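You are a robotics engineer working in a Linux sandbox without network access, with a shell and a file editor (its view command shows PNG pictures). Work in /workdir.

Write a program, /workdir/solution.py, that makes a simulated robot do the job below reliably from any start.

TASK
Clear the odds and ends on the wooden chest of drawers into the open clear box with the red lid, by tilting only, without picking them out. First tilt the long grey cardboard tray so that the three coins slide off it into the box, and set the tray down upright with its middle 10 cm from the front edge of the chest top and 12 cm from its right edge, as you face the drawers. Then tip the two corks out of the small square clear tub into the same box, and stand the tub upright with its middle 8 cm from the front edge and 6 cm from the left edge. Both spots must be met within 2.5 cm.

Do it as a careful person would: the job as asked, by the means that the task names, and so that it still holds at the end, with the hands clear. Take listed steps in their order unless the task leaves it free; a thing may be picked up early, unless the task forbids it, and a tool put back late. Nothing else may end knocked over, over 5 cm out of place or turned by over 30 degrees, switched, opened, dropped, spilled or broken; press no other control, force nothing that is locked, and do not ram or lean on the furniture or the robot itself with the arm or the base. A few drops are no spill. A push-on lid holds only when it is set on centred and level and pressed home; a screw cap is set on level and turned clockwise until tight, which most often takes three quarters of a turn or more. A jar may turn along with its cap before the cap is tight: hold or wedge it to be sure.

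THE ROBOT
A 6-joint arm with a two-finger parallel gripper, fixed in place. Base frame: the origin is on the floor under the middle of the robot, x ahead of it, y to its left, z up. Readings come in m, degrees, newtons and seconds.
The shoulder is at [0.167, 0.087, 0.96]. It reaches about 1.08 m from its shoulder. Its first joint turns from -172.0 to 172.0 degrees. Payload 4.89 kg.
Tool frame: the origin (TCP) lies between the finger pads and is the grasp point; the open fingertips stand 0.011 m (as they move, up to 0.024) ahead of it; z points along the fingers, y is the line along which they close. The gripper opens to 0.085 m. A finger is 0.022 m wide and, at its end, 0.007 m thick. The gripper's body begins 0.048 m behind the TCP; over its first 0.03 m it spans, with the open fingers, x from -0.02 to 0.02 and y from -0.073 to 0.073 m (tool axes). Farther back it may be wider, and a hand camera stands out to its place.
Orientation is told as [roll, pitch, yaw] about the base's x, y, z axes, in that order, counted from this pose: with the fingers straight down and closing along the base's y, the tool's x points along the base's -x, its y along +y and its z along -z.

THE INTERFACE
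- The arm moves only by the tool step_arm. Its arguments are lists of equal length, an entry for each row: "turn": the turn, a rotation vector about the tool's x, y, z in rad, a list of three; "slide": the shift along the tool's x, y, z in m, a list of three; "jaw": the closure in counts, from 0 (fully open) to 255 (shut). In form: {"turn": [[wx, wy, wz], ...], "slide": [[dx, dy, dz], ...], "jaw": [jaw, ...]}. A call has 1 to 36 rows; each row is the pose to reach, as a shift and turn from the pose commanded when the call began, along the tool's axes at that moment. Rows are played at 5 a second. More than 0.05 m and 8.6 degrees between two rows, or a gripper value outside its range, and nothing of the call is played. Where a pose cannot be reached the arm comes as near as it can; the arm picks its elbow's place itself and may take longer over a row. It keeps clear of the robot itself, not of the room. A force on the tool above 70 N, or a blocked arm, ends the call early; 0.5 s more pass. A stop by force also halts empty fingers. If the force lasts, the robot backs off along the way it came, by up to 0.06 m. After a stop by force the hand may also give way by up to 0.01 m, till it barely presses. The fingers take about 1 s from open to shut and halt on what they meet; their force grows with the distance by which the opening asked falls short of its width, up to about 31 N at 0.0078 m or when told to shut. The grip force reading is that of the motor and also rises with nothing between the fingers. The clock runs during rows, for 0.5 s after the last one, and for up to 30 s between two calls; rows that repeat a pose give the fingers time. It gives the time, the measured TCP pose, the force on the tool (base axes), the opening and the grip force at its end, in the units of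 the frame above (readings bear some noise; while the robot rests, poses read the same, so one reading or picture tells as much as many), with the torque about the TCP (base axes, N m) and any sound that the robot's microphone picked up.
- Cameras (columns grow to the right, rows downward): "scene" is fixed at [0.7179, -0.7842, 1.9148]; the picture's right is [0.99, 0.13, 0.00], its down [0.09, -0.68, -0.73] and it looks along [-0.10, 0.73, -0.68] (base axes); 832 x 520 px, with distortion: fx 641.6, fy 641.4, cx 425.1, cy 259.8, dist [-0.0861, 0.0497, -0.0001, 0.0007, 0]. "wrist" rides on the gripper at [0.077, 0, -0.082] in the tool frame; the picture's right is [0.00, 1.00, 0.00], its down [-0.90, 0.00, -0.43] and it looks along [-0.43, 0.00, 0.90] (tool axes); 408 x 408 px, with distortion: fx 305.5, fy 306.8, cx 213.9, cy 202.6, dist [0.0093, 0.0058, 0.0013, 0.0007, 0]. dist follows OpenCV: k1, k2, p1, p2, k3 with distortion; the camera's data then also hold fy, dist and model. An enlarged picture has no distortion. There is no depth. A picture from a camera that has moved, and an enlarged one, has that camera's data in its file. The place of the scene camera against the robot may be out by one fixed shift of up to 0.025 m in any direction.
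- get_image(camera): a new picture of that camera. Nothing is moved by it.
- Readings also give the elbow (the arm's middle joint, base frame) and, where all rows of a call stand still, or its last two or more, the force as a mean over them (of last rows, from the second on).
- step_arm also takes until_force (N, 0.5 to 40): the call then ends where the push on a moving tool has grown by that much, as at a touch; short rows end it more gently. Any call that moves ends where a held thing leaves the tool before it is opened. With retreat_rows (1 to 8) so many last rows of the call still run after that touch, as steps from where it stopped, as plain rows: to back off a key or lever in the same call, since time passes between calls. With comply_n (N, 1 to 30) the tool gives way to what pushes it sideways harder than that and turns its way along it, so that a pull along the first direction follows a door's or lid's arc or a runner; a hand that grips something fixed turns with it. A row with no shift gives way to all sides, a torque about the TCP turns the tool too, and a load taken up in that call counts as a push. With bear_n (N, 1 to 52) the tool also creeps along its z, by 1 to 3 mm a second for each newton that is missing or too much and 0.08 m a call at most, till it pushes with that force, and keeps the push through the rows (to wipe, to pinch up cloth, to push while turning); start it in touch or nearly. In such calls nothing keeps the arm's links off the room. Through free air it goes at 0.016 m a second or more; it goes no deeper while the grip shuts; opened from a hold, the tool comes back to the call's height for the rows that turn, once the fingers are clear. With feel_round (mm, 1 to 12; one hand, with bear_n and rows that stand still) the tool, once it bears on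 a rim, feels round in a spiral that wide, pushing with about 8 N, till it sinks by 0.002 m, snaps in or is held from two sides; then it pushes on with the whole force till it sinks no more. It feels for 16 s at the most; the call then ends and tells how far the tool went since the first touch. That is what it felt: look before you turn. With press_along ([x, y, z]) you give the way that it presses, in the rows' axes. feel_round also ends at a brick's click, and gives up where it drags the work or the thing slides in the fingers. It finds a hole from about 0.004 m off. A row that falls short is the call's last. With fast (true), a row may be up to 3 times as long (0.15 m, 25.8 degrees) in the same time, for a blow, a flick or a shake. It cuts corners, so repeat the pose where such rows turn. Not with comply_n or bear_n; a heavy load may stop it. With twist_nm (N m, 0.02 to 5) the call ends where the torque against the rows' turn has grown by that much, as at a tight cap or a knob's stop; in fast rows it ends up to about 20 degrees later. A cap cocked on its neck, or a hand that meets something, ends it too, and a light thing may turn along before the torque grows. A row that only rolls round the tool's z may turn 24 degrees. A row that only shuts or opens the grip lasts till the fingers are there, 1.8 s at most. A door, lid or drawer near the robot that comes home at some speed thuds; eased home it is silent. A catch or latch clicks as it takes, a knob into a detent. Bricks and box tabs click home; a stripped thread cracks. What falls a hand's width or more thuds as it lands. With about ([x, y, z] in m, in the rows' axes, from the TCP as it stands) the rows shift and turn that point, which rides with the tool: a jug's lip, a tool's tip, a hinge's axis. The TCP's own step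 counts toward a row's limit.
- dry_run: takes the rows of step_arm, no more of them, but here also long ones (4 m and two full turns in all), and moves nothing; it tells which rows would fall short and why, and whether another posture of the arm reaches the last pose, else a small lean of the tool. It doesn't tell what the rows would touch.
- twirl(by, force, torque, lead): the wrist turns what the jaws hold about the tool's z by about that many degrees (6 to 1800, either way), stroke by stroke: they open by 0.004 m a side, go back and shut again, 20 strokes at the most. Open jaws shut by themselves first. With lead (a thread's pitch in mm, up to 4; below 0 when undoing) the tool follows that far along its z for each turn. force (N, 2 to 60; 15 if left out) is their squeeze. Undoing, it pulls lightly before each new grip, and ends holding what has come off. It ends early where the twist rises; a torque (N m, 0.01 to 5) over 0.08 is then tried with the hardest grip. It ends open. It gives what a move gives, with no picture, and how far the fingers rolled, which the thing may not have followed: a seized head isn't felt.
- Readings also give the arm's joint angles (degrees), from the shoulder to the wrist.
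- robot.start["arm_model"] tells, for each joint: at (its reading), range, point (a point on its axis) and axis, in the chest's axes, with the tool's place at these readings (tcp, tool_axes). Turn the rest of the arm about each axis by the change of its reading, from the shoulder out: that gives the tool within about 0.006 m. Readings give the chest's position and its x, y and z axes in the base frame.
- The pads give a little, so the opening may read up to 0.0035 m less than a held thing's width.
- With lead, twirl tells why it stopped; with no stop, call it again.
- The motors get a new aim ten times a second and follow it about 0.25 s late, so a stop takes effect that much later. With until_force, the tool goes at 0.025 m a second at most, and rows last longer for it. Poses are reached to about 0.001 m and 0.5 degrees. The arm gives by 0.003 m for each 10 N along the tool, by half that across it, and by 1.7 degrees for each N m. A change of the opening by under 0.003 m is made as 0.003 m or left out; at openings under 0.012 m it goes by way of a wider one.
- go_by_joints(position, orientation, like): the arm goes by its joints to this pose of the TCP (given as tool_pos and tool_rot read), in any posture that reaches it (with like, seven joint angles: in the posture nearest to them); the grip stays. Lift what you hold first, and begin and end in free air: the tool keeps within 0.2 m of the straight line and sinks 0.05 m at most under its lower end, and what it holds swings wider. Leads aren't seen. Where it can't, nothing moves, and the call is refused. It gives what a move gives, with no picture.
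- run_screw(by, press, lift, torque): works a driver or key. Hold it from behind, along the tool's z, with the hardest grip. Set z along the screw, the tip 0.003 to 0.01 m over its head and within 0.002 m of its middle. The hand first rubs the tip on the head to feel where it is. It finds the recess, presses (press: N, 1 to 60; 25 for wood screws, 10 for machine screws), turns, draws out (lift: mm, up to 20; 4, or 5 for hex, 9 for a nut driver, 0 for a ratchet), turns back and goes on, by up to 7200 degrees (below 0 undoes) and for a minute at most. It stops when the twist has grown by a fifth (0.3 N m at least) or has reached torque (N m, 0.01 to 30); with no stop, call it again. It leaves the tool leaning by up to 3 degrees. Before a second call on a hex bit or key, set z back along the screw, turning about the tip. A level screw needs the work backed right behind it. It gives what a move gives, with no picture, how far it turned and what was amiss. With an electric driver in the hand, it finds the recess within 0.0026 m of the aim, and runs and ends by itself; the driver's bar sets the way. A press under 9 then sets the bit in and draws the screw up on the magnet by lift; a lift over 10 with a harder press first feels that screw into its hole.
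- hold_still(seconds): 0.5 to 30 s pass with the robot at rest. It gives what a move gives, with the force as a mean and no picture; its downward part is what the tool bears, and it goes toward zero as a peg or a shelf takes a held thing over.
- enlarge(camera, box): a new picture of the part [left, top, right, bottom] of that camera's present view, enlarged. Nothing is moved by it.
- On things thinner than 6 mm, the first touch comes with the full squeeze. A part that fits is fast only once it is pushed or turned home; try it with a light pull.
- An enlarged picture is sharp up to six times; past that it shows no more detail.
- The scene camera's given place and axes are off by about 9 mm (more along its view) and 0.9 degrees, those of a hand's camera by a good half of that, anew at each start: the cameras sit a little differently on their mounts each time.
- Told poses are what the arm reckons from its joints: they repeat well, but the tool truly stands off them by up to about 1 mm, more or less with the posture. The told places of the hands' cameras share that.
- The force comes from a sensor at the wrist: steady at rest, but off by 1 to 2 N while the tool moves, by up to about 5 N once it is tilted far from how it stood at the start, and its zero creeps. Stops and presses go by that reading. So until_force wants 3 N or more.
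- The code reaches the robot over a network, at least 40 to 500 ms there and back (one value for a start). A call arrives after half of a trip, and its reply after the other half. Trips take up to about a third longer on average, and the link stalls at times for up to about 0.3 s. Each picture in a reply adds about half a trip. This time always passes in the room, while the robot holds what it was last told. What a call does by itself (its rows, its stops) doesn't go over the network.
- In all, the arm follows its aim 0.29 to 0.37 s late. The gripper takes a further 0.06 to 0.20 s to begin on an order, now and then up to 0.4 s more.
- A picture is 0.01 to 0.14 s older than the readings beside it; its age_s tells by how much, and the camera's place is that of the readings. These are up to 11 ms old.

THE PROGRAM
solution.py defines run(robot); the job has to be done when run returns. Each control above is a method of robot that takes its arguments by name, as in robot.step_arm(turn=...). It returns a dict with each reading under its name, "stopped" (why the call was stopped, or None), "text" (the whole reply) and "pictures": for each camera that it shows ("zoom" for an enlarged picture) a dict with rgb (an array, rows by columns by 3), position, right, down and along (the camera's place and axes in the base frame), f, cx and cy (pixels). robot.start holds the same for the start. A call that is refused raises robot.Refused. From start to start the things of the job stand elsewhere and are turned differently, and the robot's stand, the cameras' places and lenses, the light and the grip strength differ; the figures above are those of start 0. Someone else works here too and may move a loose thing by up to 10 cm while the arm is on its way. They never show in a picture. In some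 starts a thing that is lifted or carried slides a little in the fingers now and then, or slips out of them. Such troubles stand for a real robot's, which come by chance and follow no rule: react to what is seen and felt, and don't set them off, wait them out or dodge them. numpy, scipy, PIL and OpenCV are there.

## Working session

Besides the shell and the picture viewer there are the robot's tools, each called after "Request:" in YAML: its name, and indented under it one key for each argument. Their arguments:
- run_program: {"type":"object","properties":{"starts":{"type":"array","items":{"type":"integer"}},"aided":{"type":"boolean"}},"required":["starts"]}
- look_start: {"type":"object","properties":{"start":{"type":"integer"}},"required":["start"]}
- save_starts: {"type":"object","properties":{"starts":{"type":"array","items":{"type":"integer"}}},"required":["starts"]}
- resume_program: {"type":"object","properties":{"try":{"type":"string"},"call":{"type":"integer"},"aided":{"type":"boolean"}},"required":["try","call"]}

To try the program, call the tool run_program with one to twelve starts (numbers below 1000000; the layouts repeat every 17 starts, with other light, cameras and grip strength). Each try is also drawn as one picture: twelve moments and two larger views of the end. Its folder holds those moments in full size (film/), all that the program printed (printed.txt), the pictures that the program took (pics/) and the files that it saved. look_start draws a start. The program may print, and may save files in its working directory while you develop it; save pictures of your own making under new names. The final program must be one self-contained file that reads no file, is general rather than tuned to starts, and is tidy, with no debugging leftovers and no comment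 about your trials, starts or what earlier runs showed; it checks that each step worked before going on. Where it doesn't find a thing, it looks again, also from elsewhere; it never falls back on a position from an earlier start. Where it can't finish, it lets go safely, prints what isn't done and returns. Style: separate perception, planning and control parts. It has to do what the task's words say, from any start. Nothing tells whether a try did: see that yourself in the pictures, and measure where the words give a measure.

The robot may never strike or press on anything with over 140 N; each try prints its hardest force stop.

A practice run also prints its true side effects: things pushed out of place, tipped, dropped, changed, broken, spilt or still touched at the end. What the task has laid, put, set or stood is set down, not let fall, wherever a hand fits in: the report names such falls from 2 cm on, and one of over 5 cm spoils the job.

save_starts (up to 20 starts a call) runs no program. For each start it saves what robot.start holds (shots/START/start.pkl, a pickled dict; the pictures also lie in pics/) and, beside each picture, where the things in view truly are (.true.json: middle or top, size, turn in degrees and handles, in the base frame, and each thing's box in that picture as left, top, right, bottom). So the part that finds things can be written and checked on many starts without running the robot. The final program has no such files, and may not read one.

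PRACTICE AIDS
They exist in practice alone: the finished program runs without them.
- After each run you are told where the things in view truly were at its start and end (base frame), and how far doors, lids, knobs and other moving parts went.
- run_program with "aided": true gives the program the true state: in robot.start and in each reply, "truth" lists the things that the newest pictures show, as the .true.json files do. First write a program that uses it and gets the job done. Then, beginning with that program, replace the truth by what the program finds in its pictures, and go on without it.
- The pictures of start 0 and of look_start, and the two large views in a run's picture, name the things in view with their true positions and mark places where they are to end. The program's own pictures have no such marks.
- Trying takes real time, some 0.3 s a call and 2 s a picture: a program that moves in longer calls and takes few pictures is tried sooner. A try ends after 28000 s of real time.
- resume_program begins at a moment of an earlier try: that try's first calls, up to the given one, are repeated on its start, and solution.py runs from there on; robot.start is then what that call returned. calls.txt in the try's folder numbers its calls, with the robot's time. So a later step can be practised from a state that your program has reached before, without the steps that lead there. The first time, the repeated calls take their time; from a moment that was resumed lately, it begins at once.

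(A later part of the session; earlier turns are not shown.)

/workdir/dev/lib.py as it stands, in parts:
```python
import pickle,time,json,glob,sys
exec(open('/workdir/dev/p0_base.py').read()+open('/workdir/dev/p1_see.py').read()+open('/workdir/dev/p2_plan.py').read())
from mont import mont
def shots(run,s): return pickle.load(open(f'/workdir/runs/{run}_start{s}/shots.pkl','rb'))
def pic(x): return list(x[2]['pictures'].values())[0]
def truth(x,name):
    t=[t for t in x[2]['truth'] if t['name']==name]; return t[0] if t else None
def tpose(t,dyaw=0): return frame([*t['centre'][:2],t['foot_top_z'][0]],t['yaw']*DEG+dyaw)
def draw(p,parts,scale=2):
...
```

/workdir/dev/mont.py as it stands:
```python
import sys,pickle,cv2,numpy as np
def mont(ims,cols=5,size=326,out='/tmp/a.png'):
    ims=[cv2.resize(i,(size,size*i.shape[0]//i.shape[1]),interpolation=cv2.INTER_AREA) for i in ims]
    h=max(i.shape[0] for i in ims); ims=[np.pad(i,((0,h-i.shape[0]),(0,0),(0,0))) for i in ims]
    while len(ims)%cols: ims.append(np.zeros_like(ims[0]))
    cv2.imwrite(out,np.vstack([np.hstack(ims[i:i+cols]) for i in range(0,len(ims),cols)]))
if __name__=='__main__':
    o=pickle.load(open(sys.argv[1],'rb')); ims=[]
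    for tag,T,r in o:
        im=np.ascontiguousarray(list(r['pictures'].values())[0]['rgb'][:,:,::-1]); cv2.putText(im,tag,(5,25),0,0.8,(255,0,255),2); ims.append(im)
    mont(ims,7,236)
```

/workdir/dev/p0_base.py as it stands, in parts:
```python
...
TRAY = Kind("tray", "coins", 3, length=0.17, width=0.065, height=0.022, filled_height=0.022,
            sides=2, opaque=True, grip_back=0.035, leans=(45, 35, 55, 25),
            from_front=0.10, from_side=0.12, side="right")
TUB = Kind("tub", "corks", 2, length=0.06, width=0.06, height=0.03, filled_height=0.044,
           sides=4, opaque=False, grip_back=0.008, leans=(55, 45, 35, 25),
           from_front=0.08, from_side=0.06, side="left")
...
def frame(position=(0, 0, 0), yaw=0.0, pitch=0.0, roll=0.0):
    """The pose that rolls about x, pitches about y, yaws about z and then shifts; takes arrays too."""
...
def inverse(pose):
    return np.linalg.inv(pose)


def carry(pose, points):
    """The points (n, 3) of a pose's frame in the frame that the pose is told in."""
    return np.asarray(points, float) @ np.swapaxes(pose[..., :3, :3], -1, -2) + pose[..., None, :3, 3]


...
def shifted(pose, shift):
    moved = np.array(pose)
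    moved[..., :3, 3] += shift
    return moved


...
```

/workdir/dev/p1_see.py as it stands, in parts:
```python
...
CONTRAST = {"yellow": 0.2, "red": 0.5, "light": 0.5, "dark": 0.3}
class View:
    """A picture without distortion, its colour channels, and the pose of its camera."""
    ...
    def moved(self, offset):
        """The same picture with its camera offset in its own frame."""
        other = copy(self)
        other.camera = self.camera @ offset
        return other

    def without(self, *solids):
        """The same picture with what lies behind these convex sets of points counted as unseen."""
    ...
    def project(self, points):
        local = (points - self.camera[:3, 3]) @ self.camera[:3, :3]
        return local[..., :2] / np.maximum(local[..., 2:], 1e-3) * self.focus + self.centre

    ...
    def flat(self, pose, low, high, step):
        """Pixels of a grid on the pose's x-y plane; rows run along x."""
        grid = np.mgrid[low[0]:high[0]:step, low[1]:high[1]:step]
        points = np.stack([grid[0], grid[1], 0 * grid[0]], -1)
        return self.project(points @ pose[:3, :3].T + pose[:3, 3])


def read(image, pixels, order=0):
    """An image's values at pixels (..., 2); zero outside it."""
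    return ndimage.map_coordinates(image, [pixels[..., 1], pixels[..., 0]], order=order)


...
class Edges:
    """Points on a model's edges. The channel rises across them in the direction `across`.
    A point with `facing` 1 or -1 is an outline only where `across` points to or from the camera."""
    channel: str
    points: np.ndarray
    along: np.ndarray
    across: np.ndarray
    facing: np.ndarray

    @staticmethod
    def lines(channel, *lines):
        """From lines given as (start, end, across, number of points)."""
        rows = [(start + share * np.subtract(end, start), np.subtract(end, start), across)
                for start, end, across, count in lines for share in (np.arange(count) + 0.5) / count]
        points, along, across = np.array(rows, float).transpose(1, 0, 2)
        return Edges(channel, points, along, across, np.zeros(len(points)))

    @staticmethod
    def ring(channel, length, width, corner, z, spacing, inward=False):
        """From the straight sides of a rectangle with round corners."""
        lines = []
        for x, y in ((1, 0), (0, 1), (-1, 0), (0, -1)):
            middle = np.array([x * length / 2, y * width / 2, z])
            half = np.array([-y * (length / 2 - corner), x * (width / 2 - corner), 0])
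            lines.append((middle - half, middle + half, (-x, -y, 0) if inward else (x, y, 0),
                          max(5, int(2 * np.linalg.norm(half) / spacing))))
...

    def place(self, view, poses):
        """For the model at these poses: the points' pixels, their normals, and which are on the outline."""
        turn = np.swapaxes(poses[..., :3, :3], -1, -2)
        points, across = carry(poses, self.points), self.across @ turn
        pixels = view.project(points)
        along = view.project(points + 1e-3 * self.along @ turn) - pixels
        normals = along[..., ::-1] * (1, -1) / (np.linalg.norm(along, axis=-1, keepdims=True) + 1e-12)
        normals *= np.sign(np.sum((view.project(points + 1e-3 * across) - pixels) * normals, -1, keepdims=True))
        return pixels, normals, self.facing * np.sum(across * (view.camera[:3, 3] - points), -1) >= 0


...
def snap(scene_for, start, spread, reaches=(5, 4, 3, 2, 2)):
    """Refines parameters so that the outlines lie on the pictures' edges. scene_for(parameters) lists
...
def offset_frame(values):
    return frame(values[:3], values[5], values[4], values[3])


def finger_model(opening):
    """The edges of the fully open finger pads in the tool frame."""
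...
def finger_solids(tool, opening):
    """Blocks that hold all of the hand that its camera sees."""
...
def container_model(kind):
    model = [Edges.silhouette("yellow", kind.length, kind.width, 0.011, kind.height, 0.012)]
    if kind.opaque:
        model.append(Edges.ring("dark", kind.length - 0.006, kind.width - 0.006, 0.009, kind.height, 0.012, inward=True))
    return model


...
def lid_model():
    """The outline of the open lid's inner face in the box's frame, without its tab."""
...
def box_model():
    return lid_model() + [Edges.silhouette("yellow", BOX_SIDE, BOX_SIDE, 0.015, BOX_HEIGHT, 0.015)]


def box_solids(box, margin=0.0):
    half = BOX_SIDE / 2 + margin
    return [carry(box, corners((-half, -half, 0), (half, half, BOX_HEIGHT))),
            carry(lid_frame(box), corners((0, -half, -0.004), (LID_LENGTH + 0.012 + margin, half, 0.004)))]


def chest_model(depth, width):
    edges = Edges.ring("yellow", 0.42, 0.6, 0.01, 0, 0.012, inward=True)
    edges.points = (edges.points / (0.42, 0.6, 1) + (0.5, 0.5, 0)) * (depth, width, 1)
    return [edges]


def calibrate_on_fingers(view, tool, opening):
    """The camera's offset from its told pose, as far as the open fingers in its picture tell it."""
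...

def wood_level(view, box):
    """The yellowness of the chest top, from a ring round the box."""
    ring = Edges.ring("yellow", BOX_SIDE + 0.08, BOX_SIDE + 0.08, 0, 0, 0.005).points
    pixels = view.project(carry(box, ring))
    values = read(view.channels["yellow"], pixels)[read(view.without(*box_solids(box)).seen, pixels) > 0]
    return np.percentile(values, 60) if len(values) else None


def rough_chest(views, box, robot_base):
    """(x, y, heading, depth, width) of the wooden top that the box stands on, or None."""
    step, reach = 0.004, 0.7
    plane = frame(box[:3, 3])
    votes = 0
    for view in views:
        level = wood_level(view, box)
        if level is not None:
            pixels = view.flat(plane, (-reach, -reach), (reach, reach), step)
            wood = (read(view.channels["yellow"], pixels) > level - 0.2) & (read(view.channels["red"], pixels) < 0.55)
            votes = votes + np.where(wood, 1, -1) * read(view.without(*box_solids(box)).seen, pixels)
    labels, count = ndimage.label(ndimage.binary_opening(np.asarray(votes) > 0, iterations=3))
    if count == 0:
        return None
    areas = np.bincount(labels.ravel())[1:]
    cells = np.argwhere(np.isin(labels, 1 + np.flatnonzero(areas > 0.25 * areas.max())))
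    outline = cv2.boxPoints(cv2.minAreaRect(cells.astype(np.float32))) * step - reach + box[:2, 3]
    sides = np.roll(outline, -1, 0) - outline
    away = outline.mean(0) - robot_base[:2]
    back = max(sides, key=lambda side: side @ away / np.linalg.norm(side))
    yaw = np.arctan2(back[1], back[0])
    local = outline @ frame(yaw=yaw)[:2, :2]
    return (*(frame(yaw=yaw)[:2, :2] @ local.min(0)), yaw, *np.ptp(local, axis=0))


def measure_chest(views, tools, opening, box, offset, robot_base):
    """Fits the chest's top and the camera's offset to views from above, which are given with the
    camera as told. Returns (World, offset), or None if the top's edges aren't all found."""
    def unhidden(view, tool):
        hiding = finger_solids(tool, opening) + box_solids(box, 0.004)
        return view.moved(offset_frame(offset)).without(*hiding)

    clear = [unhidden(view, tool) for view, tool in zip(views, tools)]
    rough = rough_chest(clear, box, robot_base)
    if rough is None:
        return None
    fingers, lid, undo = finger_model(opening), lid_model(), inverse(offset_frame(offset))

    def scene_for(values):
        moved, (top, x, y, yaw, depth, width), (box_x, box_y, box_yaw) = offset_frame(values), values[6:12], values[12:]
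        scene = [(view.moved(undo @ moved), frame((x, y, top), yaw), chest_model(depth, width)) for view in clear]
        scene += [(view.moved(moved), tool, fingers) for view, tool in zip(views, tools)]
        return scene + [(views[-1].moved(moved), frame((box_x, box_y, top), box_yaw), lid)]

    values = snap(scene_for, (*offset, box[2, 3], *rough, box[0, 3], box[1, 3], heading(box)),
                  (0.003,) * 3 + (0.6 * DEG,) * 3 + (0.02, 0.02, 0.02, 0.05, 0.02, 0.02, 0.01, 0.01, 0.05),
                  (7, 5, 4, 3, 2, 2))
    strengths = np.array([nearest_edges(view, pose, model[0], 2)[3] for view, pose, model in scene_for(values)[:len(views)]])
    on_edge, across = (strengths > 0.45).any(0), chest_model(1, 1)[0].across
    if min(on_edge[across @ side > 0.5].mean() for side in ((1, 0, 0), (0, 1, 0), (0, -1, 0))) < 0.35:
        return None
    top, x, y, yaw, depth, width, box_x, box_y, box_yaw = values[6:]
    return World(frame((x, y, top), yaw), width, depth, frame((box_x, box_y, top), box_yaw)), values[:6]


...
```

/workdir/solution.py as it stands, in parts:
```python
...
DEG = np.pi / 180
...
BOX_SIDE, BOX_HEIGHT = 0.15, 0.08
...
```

View /tmp/a.png

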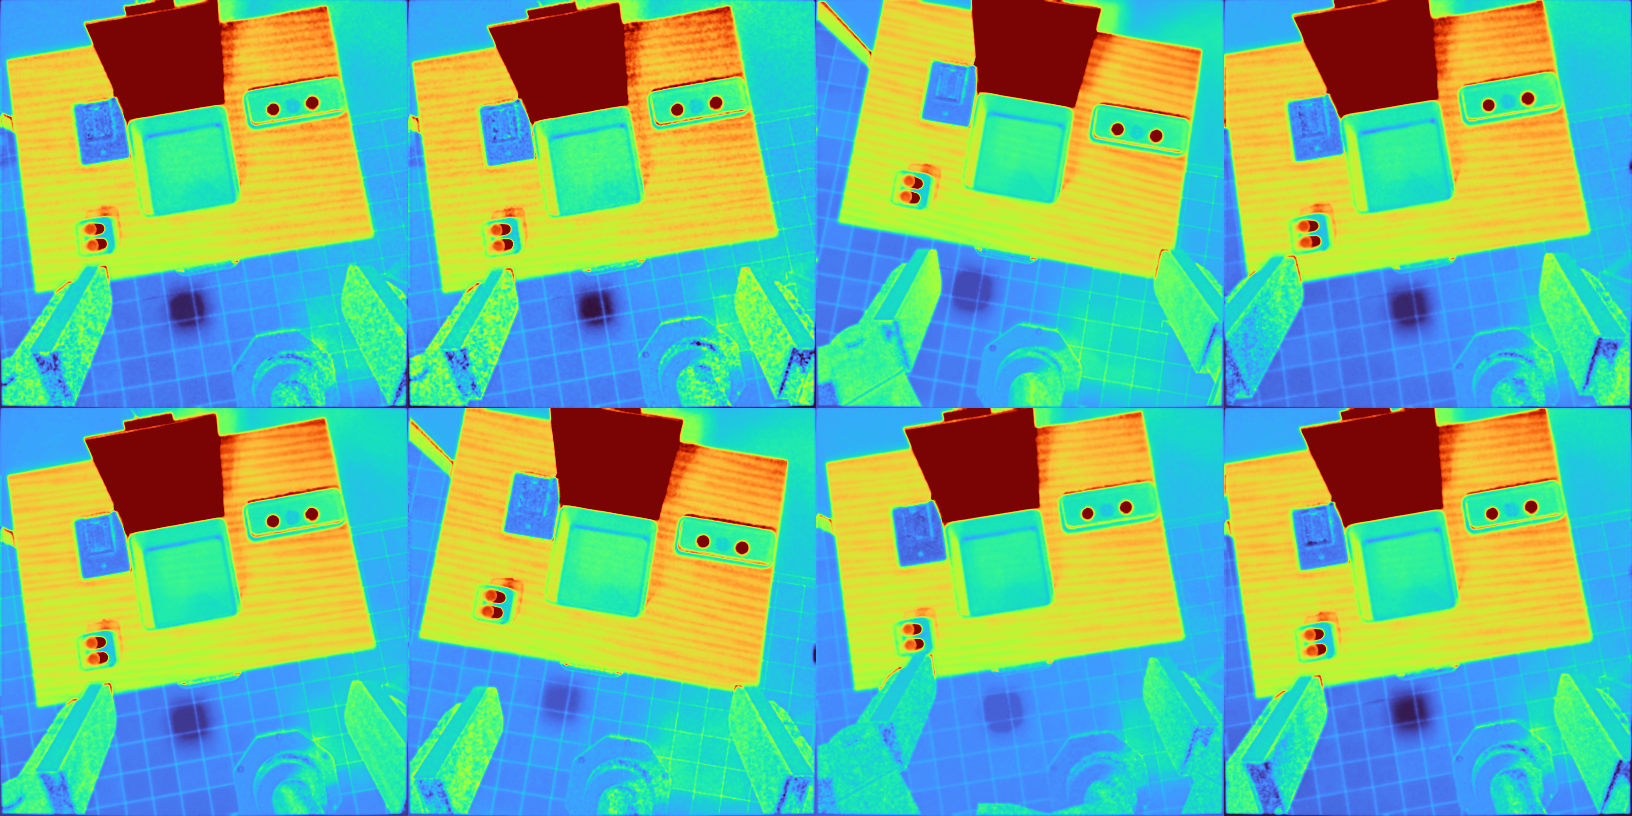

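```bash
cd /workdir/dev && python - <<'E'
s=open('p1_see.py').read()
a=s.index('def wood_level'); b=s.index('def measure_chest')
s=s[:a]+'''def rough_chest(views, box, robot_base):
    """(x, y, heading, depth, width) of the wooden top that the box stands on: the four lines round
    the box across which the pictures lose most yellow."""
    step, cells = 0.005, 120
    away = box[:2, 3] - robot_base[:2]
    options = []
    for yaw in np.arctan2(away[1], away[0]) + np.arange(-45, 45, 1.5) * DEG:
        plane, rises = frame(box[:3, 3], yaw), np.zeros((2, 2 * cells))
        for view in views:
            pixels = view.flat(plane, (-cells * step,) * 2, ((cells - 0.5) * step,) * 2, step)
            yellow = np.where(read(view.seen, pixels), read(view.channels["yellow"], pixels), np.nan)
            for axis, image in enumerate((yellow, yellow.T)):
                rises[axis, 1:-1] += np.nansum(np.clip((image[2:] - image[:-2]) / CONTRAST["yellow"], -1, 1), 1)
        low, high = rises[:, :cells].argmax(1) - cells, rises[:, cells:].argmin(1)
        corner = carry(plane, [(*low * step, 0)])[0]
        options.append((rises[:, :cells].max(1).sum() - rises[:, cells:].min(1).sum(),
                        (corner[0], corner[1], yaw, *(high - low) * step)))
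    return max(options)[1]


'''+s[b:]
s=s.replace('''    rough = rough_chest(clear, box, robot_base)
    if rough is None:
        return None
''','''    rough = rough_chest(clear, box, robot_base)
''')
open('p1_see.py','w').write(s)
E
python t_survey.py
```

```text
3 off [-4.1  0.5  5.7 -0.  -0.  -0.1] [-4.2  2.7  5.6  0.6 -0.  -0.1] lid [ 0.5  1.2 -4. ] [ 3.2 -0.5 -2.6] 0.0 chest [ 2.3 -0.2 -2.6] 0.0 598 426
     tray [ 3.3 -0.5 -2.6] 0.1 [100.   85.3]     tub [ 2.2  0.8 -2.6] 3.2 [ 70. 100.]  t [0.2 0.3 1.6 2.5]
4 off [-1.7 -1.2 -0.4 -0.1 -0.2 -0.3] [-1.4  0.  -0.6  0.4 -0.2  0.2] lid [-1.4  3.6 -3.4] [ 1.6  1.4 -2.1] 0.0 chest [ 1.2  1.3 -2.1] 0.2 598 426
     tray [ 1.6  1.4 -2.1] 0.3 [100.   94.1]   none  t [0.2 0.3 1.5 2.3]
5 off [-6.6  5.3 -3.4 -0.1 -0.1 -0.2] [-6.4  5.4 -3.6  0.1 -0.2 -0. ] lid [ 1.2 -1.1 -2.3] [ 2.1 -0.6 -1.5] -0.0 chest [ 2.1 -0.5 -1.5] 0.1 597 426
     tray [ 2.3 -0.6 -1.5] 0.4 [100.   92.6]     tub [ 0.2  0.3 -1.5] 3.8 [100. 100.]  t [0.2 0.3 1.3 1.9]
6 off [ 6.3  5.1  8.6  0.  -0.1 -0. ] [5.5 6.1 8.6 0.4 0.3 0.5] lid [ 0.7  3.1 -3.9] [ 3.   0.1 -4.2] -0.3 chest [ 0.4 -0.1 -4.2] -0.1 599 426
     tray [ 2.3 -1.2 -4.2] -0.1 [100.   83.8]     tub [ 1.8  1.5 -4.2] 1.7 [ 90. 100.]  t [0.2 0.3 1.3 2.2]
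7 off [-5.4 -1.9  5.   0.1 -0.1  0. ] [-5.4 -0.5  5.2  1.1 -0.1  0.7] lid [-7.9  2.3  1.1] [ 1.9  0.3 -1.3] 0.1 chest [ 1.1  2.4 -1.3] -0.0 596 425
     tray [ 1.2  1.3 -1.3] -0.2 [100.   94.1]     tub [ 0.8  2.  -1.3] 4.2 [ 75. 100.]  t [0.2 0.3 1.3 2.5]
8 off [ 2.7 -3.5  3.8 -0.1 -0.1 -0.2] [ 1.7 -3.1  3.7  0.1  0.3 -0.3] lid [0.8 3.3 0.3] [ 2.7  1.4 -0.6] 0.7 chest [ 5.4  0.6 -0.6] 0.6 598 426
     tray [ 4.6  2.5 -0.6] 0.8 [100.   98.5]     tub [-1.3  2.3 -0.6] 0.7 [100. 100.]  t [0.2 0.4 1.3 2.1]
9 off [-4.   3.1 -4.7  0.   0.   0.5] [-4.6  4.2 -7.1 -0.1 -0.1 -0.4] lid [ 6.6 -3.7 -4.7] [ 4.2 -0.1 -3.1] -0.5 chest [ 0.6  0.7 -3.1] -0.3 599 427
     tray [ 3.1 -1.  -3.1] -0.2 [100.   83.8]   none  t [0.2 0.3 1.5 2.4]
10 off [-0.7  0.5  4.4 -0.  -0.1 -0. ] [-1.6  0.8  5.1  0.2  0.1  0.2] lid [ 2.3  2.7 -4. ] [ 3.6  0.9 -4.2] 0.0 chest [ 2.3  1.1 -4.2] 0.1 599 427
     tray [ 3.8  0.8 -4.2] 0.0 [100.   83.8]     tub [ 2.2  3.  -4.2] 2.5 [80.  93.8]  t [0.2 0.4 1.5 2. ]
```

View /tmp/a.png

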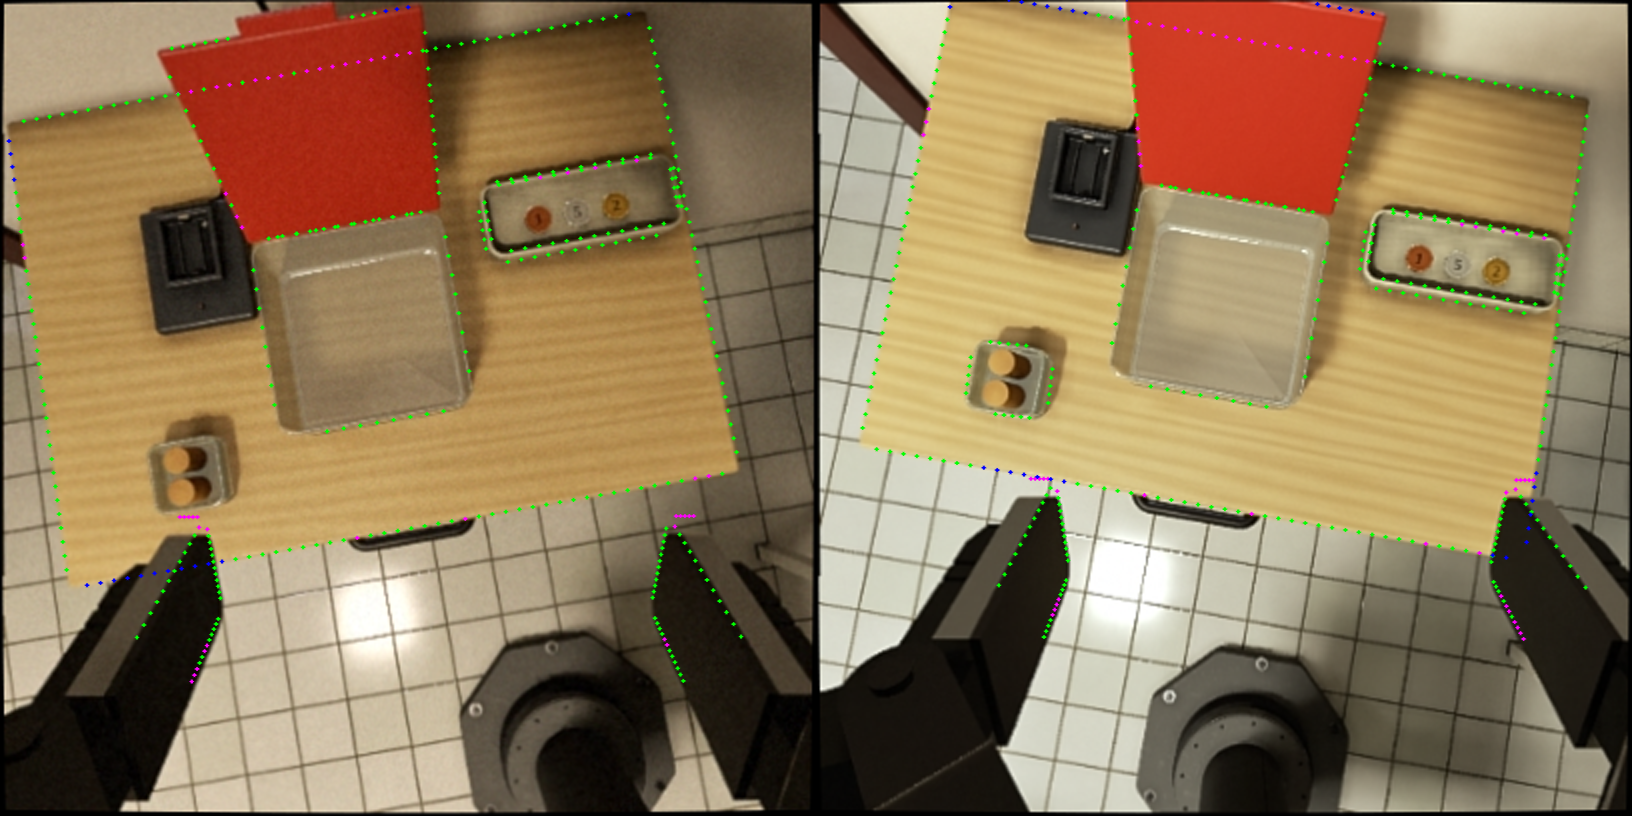

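```bash
cd /workdir/dev && cat > t_cal.py <<'E'
from lib import *
np.set_printoptions(precision=1,suppress=True,linewidth=200)
sc=np.array([1e3]*3+[1/DEG]*3)
res={}; ims=[]
for s in range(3,11):
    o=shots('009',s)
    tb=tpose(truth(o[0],'leftovers box'),np.pi/2); chest=frame(tb[:3,3]+[-.17,-.3,0])
    items=[]
    for x in o:
        if x[0] in('over','hover','down','placed','end') and 'wrist' in x[2]['pictures']:
            b=truth(x,'leftovers box'); b=tpose(b,np.pi/2) if b else tb
            v=View(pic(x)); ms=[(chest,chest_model(.425,.6)),(b,box_model())]
            for k,n in((TRAY,'egg tray'),(TUB,'small tub')):
                t=truth(x,n)
                if t and t['tilt']<1: ms.append((tpose(t),container_model(k)))
            items.append((v,x[1],ms,b))
    off=calibrate_on_fingers(items[0][0],items[0][1],0.0852)
    off0=off.copy()
    items=[(v.moved(offset_frame(off)).without(*finger_solids(T,0.0852)).moved(inverse(offset_frame(off))),T,ms,b) for v,T,ms,b in items]
    off=snap(lambda val:[(v.moved(offset_frame(val)),p,m) for v,T,ms,b in items for p,m in ms],off,(0.02,)*3+(0.05,)*3,(8,6,5,4,3,2,2))
    print(s,off*sc,(off-off0)*sc)
    res[s]=off
    if s in(4,5):
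        for i in (2,3):
            v,T,ms,b=items[i]; v=v.moved(offset_frame(off)); x=[x for x in o if x[0] in('over','hover','down')][i]
            ims.append(draw(pic(x),[(v,p,m) for p,m in ms]+[(View(pic(x),offset_frame(off)),T,finger_model(.0852))]))
pickle.dump(res,open('offs.pkl','wb'))
mont(ims[:2],2,816)
E
python t_cal.py
```

```text
3 [-5.1  1.2  1.1  0.2  0.  -0. ] [-1.4 -0.  -4.4  0.3  0.3  0.4]
4 [-0.5 -0.2 -4.1  0.3 -0.2  0.3] [ 1.4  1.8 -3.1  0.3 -0.2  0.2]
5 [-6.   3.8 -6.3 -0.3 -0.5  0. ] [ 1.6 -1.2 -2.9 -0.2 -0.6 -0.3]
6 [6.3 6.4 4.6 0.3 0.1 0.4] [ 0.1  1.5 -4.1  0.3  0.3  0.4]
7 [-5.9 -0.4  0.6  0.9 -0.   0.7] [ 0.2  1.3 -4.8  0.9  0.1  0.7]
8 [ 0.8 -6.   2.9 -0.5  0.5  0.3] [-1.9 -2.5 -0.9 -0.4  0.6  0.5]
9 [-3.2  4.1 -9.8 -0.4 -0.3 -0.7] [ 0.3  0.4 -5.5 -0.5 -0.4 -1.3]
10 [-1.1 -0.   0.3 -0.2  0.2  0.3] [ 0.2 -0.3 -4.7 -0.1  0.2  0.3]
```

View /tmp/a.png

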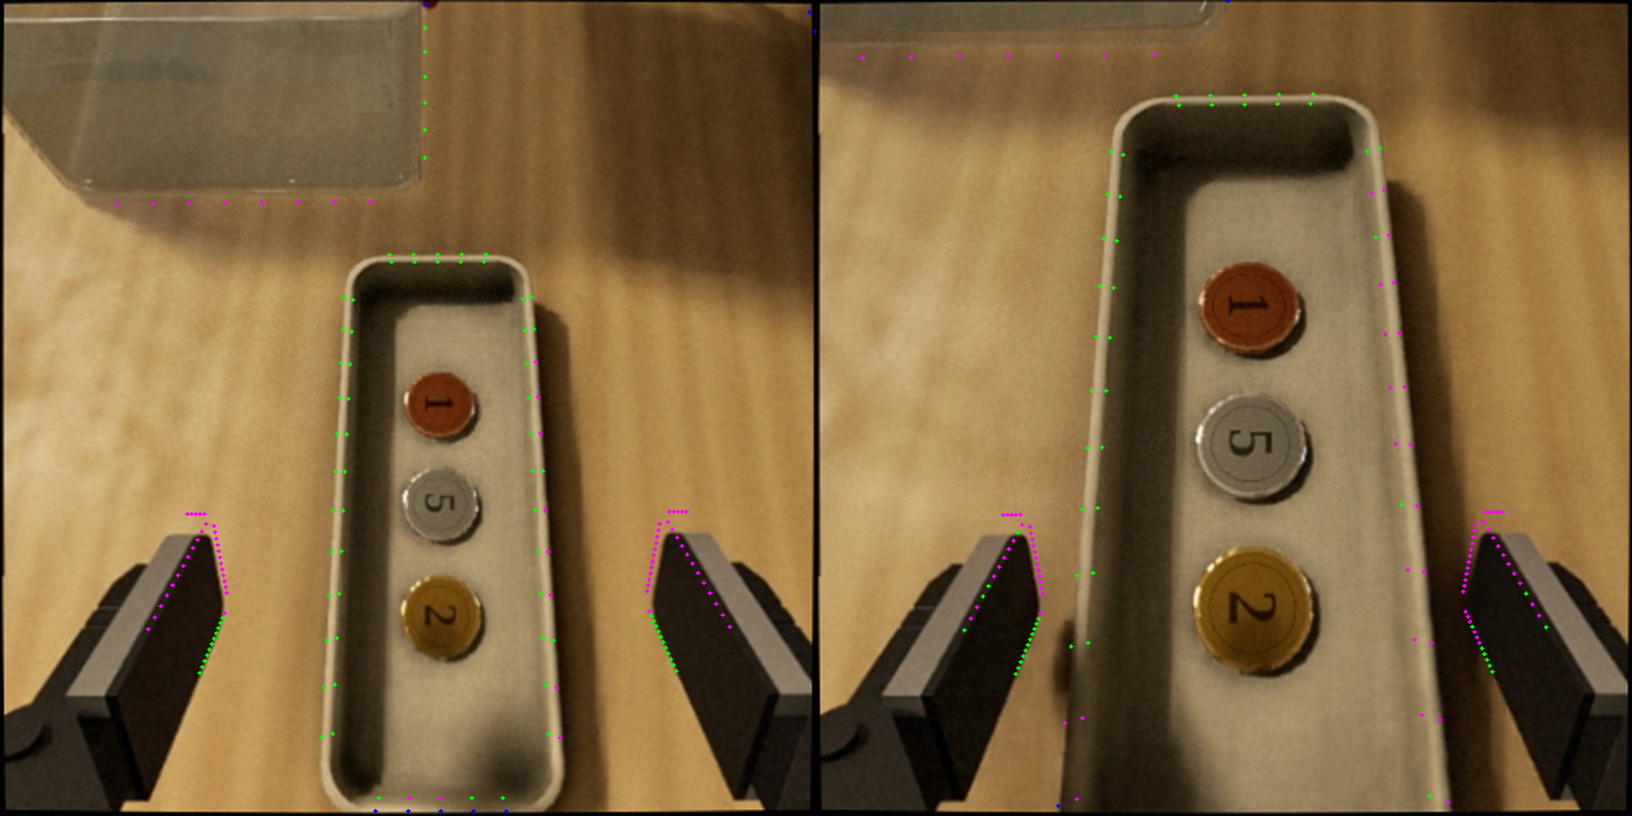

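```bash
cd /workdir/dev && cat > t_cal2.py <<'E'
from lib import *
import lib
np.set_printoptions(precision=1,suppress=True,linewidth=200)
offs=pickle.load(open('offs.pkl','rb'))
def fm(x1,x2,tip,gap):
    lines = []
    for side in (-1, 1):
        y = side * gap / 2
        lines += [((-x1, y, tip - 0.002), (-x1, y, tip - 0.018), (-1, 0, 0), 12),
                  ((-x1 + 0.002, y, tip), (x2 - 0.002, y, tip), (0, 0, 1), 12),
                  ((x2, y + side * 0.001, tip), (x2, y + side * 0.005, tip), (0, 0, 1), 5),
                  ((x2, y, tip - 0.002), (x2, y, tip - 0.03), (0, side, 0), 12)]
    return [Edges.lines("light", *lines)]
ims=[]
for s in range(3,11):
    o=shots('009',s)
    its=[(View(pic(x),offset_frame(offs[s])),x[1],x) for x in o if x[0] in('over','hover','placed')]
    val=snap(lambda val:[(v,T,fm(*val)) for v,T,x in its],(.0105,.0105,.008,.0852),(.005,)*4,(6,5,4,3,2,2))
    tb=tpose(truth(o[0],'leftovers box'),np.pi/2)
    def lid(val):
        lib.LID_NEAR,lib.LID_LENGTH,lib.LID_WIDTH=val[:3]
        return lid_model()
    val2=snap(lambda val:[(v,shifted(tb,(val[3],0,0)),lid(val)) for v,T,x in its[:2]],(0,.15,.15,0),(.005,)*4,(6,5,4,3,2,2))
    def sil(a,b,h):
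        foot, rim = Edges.ring('yellow', a, a, .015, 0, .008),Edges.ring('yellow', b, b, .015, h, .008)
        n=min(len(foot.points),len(rim.points))
        rim=Edges.ring('yellow', a, a, .015, h, .008); rim.points=rim.points*(b/a,b/a,1)
        return [Edges('yellow', np.vstack([foot.points, rim.points]), np.tile(foot.along, (2, 1)),
                     np.tile(foot.across, (2, 1)), np.repeat([1, -1], len(foot.points)))]
    def sil2(n,a,b,h):
        m=sil(n,n,h)[0]; k=len(m.points)//2; m.points[:k,:2]*=a/n; m.points[k:,:2]*=b/n; return [m]
    its2=[(v.without(*finger_solids(T,.0852)),T,x) for v,T,x in its]
    val3=snap(lambda val:[(v.without(box_solids(tb)[1]),tb,sil2(.15,val[0],val[1],.08)) for v,T,x in its2],(.142,.15),(.005,)*2,(6,5,4,3,2,2))
    tt=[(v,tpose(truth(x,'small tub'))) for v,T,x in its2 if truth(x,'small tub')]
    val4=snap(lambda val:[(v,p,sil2(.06,val[0],val[1],.03)) for v,p in tt],(.058,.06),(.005,)*2,(6,5,4,3,2,2))
    print(s,val*1e3,val2*1e3,val3*1e3,val4*1e3)
    if s in (4,):
        x=[x for x in o if x[0] in('hover','down')][2:4]
        for y in x:
            v=View(pic(y),offset_frame(offs[s])); ims.append(draw(pic(y),[(v,y[1],fm(*val)),(v,tpose(truth(y,'small tub')),sil2(.06,*val4,.03)),(v,tb,sil2(.15,*val3,.08))]))
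mont(ims[:2],2,816)
E
python t_cal2.py
```

```text
3 [19.   4.  17.7 95.3] [  1.8 152.2 149.    0.4] [145.6 151.4] [56.2 60.7]
4 [10.9 12.5  8.  84.8] [ -0.3 150.8 149.5   1. ] [145.2 150.9] [56.1 60.3]
5 [12.1  8.4 10.1 86.8] [ -0.7 150.  149.3   1.6] [144.9 150.3] [60.8 60.1]
6 [13.  10.6 10.3 87.9] [  1.3 151.5 148.8   0.1] [145.9 151.5] [55.2 60.6]
7 [13.6 10.6 10.8 88.3] [  1.9 152.7 148.9  -0.7] [144.5 151.5] [56.9 60.7]
8 [ 9.6 11.7  8.2 85.7] [ -1.9 149.5 149.7   2.2] [146.7 151.1] [57.2 60.5]
9 [10.5 10.5  5.8 84.2] [  0.6 150.7 148.8   0.6] [146.4 150.5] [54.4 60.2]
10 [ 9.8 12.6  6.9 85.4] [  2.5 152.1 148.7  -0.5] [146.9 152. ] [54.1 59.9]
```

View /tmp/a.png

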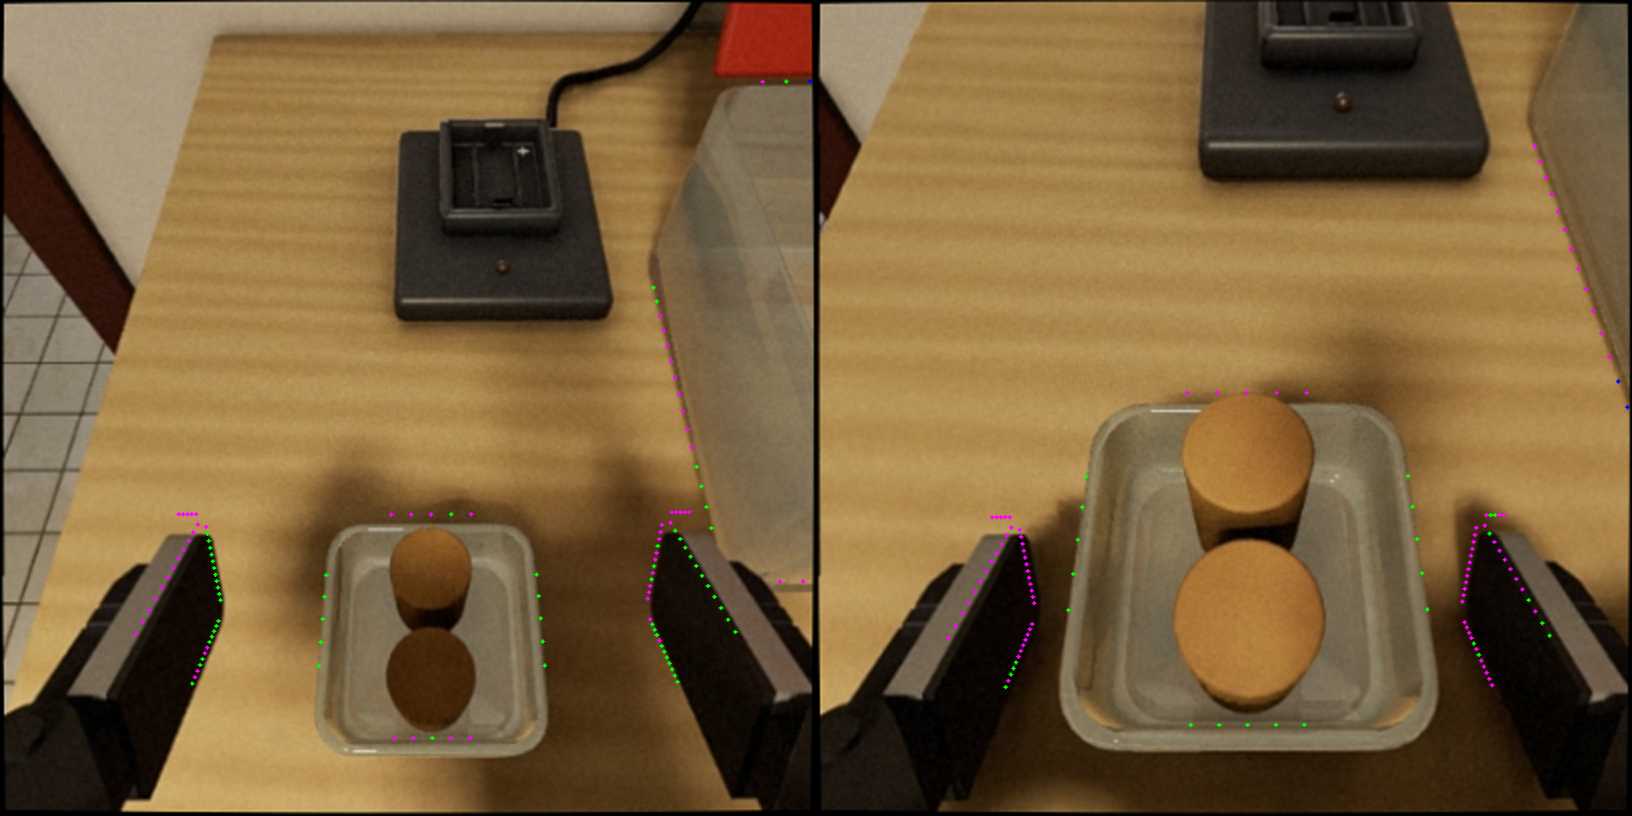

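```bash
cd /workdir/dev && python - <<'E'
s=open('p1_see.py').read()
a=s.index('    @staticmethod\n    def silhouette'); b=s.index('    def place(self')
s=s[:a]+'''    @staticmethod
    def silhouette(channel, length, width, corner, height, taper, spacing):
        """The outline of an upright block as it is seen from above; its foot stands in by `taper`."""
        rim = Edges.ring(channel, length, width, corner, height, spacing)
        foot = rim.points - taper * rim.across - (0, 0, height)
        return Edges(channel, np.vstack([foot, rim.points]), np.tile(rim.along, (2, 1)),
                     np.tile(rim.across - (0, 0, taper / height), (2, 1)), np.repeat([1, -1], len(foot)))

'''+s[b:]
s=s.replace('Edges.silhouette("yellow", kind.length, kind.width, 0.011, kind.height, 0.012)','Edges.silhouette("yellow", kind.length, kind.width, 0.011, kind.height, 0.002, 0.012)')
s=s.replace('Edges.silhouette("yellow", BOX_SIDE, BOX_SIDE, 0.015, BOX_HEIGHT, 0.015)','Edges.silhouette("yellow", BOX_SIDE, BOX_SIDE, 0.015, BOX_HEIGHT, 0.003, 0.015)')
open('p1_see.py','w').write(s)
s=open('t_cal.py').read()
s=s.replace("(8,6,5,4,3,2,2)","(14,12,10,8,8,6,5,4,3,3,2,2)").replace("for i in (2,3):","for i in (4,5,):").replace("v,T,ms,b=items[i]; v=v.moved(offset_frame(off)); x=[x for x in o if x[0] in('over','hover','down')][i]","v,T,ms,b=items[i+1]; v=v.moved(offset_frame(off)); x=[x for x in o if x[0] in('over','hover','down')][i]")
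open('t_cal.py','w').write(s)
E
python t_cal.py
```

```text
3 [-5.3  1.1  1.3  0.2  0.  -0. ] [-1.6 -0.1 -4.2  0.3  0.3  0.4]
4 [-0.5 -0.3 -3.8  0.3 -0.2  0.3] [ 1.4  1.7 -2.8  0.3 -0.2  0.3]
5 [-6.   3.7 -6.1 -0.2 -0.5  0. ] [ 1.6 -1.3 -2.7 -0.2 -0.6 -0.3]
6 [6.2 6.3 4.8 0.3 0.1 0.3] [-0.   1.5 -3.9  0.3  0.3  0.4]
7 [-5.8 -0.4  1.   1.  -0.   0.7] [ 0.3  1.3 -4.3  0.9  0.1  0.7]
8 [ 0.8 -5.9  2.9 -0.5  0.5  0.3] [-1.8 -2.4 -0.9 -0.4  0.6  0.5]
9 [-3.2  4.  -9.5 -0.4 -0.3 -0.8] [ 0.3  0.3 -5.1 -0.4 -0.4 -1.3]
10 [-0.9 -1.3  0.6 -0.2  0.1  0.2] [ 0.4 -1.6 -4.3 -0.2  0.2  0.3]
```

View /tmp/a.png

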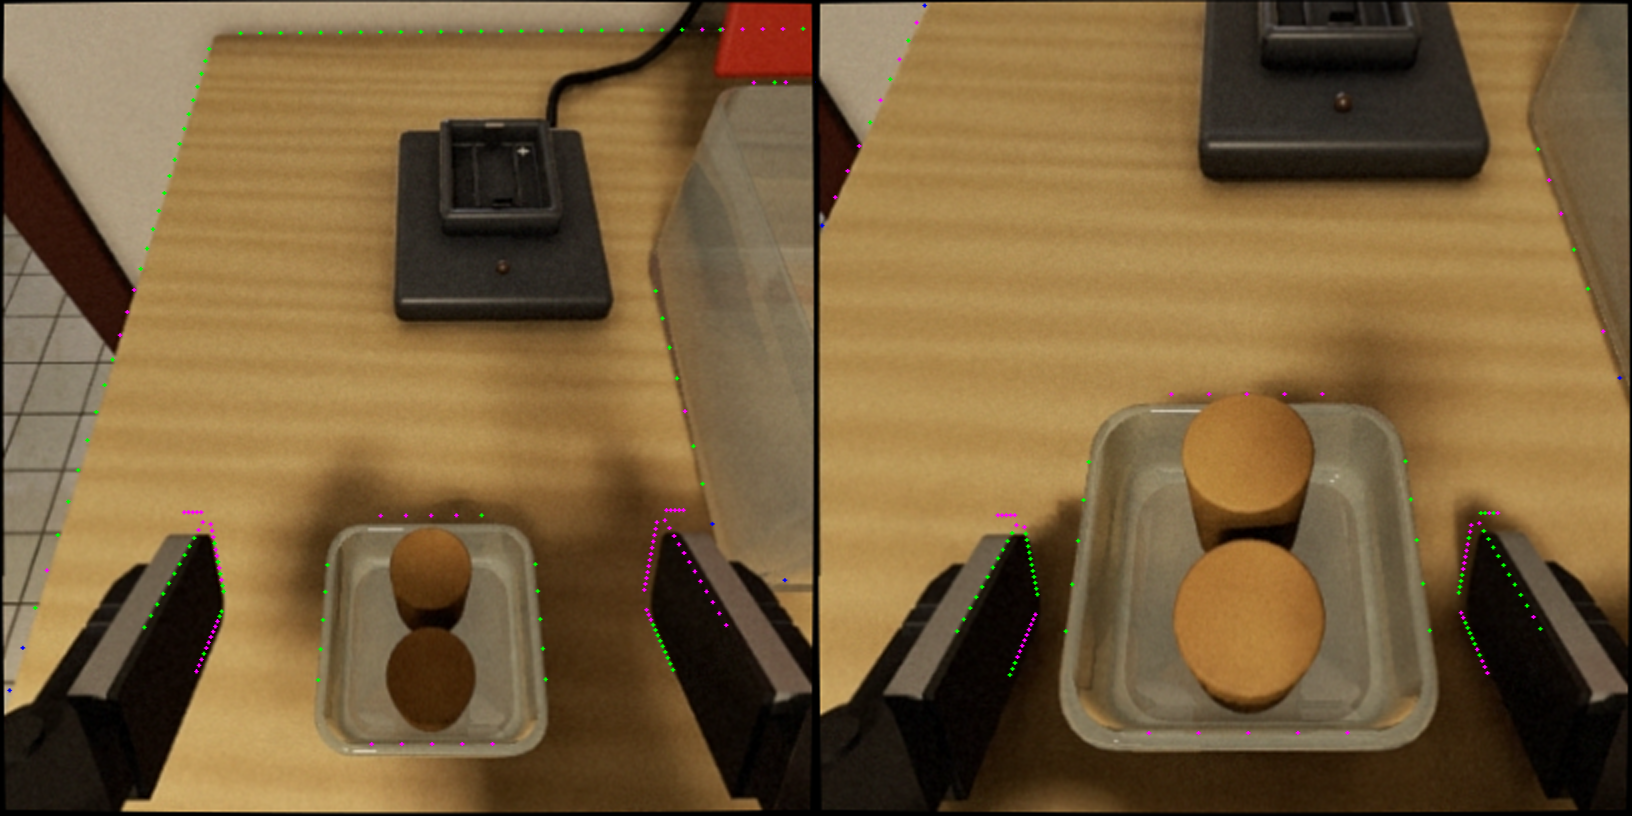

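```bash
cd /workdir/dev && cat >> lib.py <<'E'
def mount_of(s):
    st=pickle.load(open(f'/workdir/shots/{s}/start.pkl','rb'))
    roll,pitch,yaw=np.array(st['tool_rot'])*DEG
    return inverse(frame(st['tool_pos'],yaw,pitch,roll)@frame(pitch=np.pi))@View(st['pictures']['wrist']).camera
E
cat > t_cal3.py <<'E'
from lib import *
np.set_printoptions(precision=1,suppress=True,linewidth=200)
offs=pickle.load(open('offs.pkl','rb'))
for s in (3,4,5): print(mount_of(s)[:3,3]*1e3, Rotation.from_matrix(mount_of(s)[:3,:3]).as_euler('xyz',degrees=True)*10)
ims=[]
for s in (4,5,7,9):
    o=shots('009',s); x=o[2]; M=mount_of(s)
    v=View(pic(x),offset_frame(offs[s])); T=View(pic(x)).camera@inverse(M)
    im=draw(pic(x),[],1)
    row=[]
    for side in(-1,1):
        # plane y = side*.0426 : rows x (top = +x), cols z
        X,Z=np.mgrid[.02:-.02:-.0001,-.04:.02:.0001]
        P=np.stack([X,0*X+side*.0426,Z],-1)@T[:3,:3].T+T[:3,3]
        px=v.project(P).astype(np.float32)
        r=cv2.remap(im,px[...,0],px[...,1],cv2.INTER_CUBIC); r=(255*(r/255.)**.45).astype(np.uint8)
        for xx in(.011,-.011): cv2.line(r,(0,int((.02-xx)*1e4)),(600,int((.02-xx)*1e4)),(0,255,0),1)
        for zz in(.011,-.0265): cv2.line(r,(int((zz+.04)*1e4),0),(int((zz+.04)*1e4),400),(0,255,0),1)
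        ims.append(r)
mont(ims,4,400)
E
python t_cal3.py
```

```text
[ 76.7   0.3 -81.1] [-254.4   -0.1  900.2]
[ 77.3  -0.4 -81.3] [-254.3   -0.8  900. ]
[ 77.4   0.1 -81.3] [-254.8   -0.1  899.7]
```

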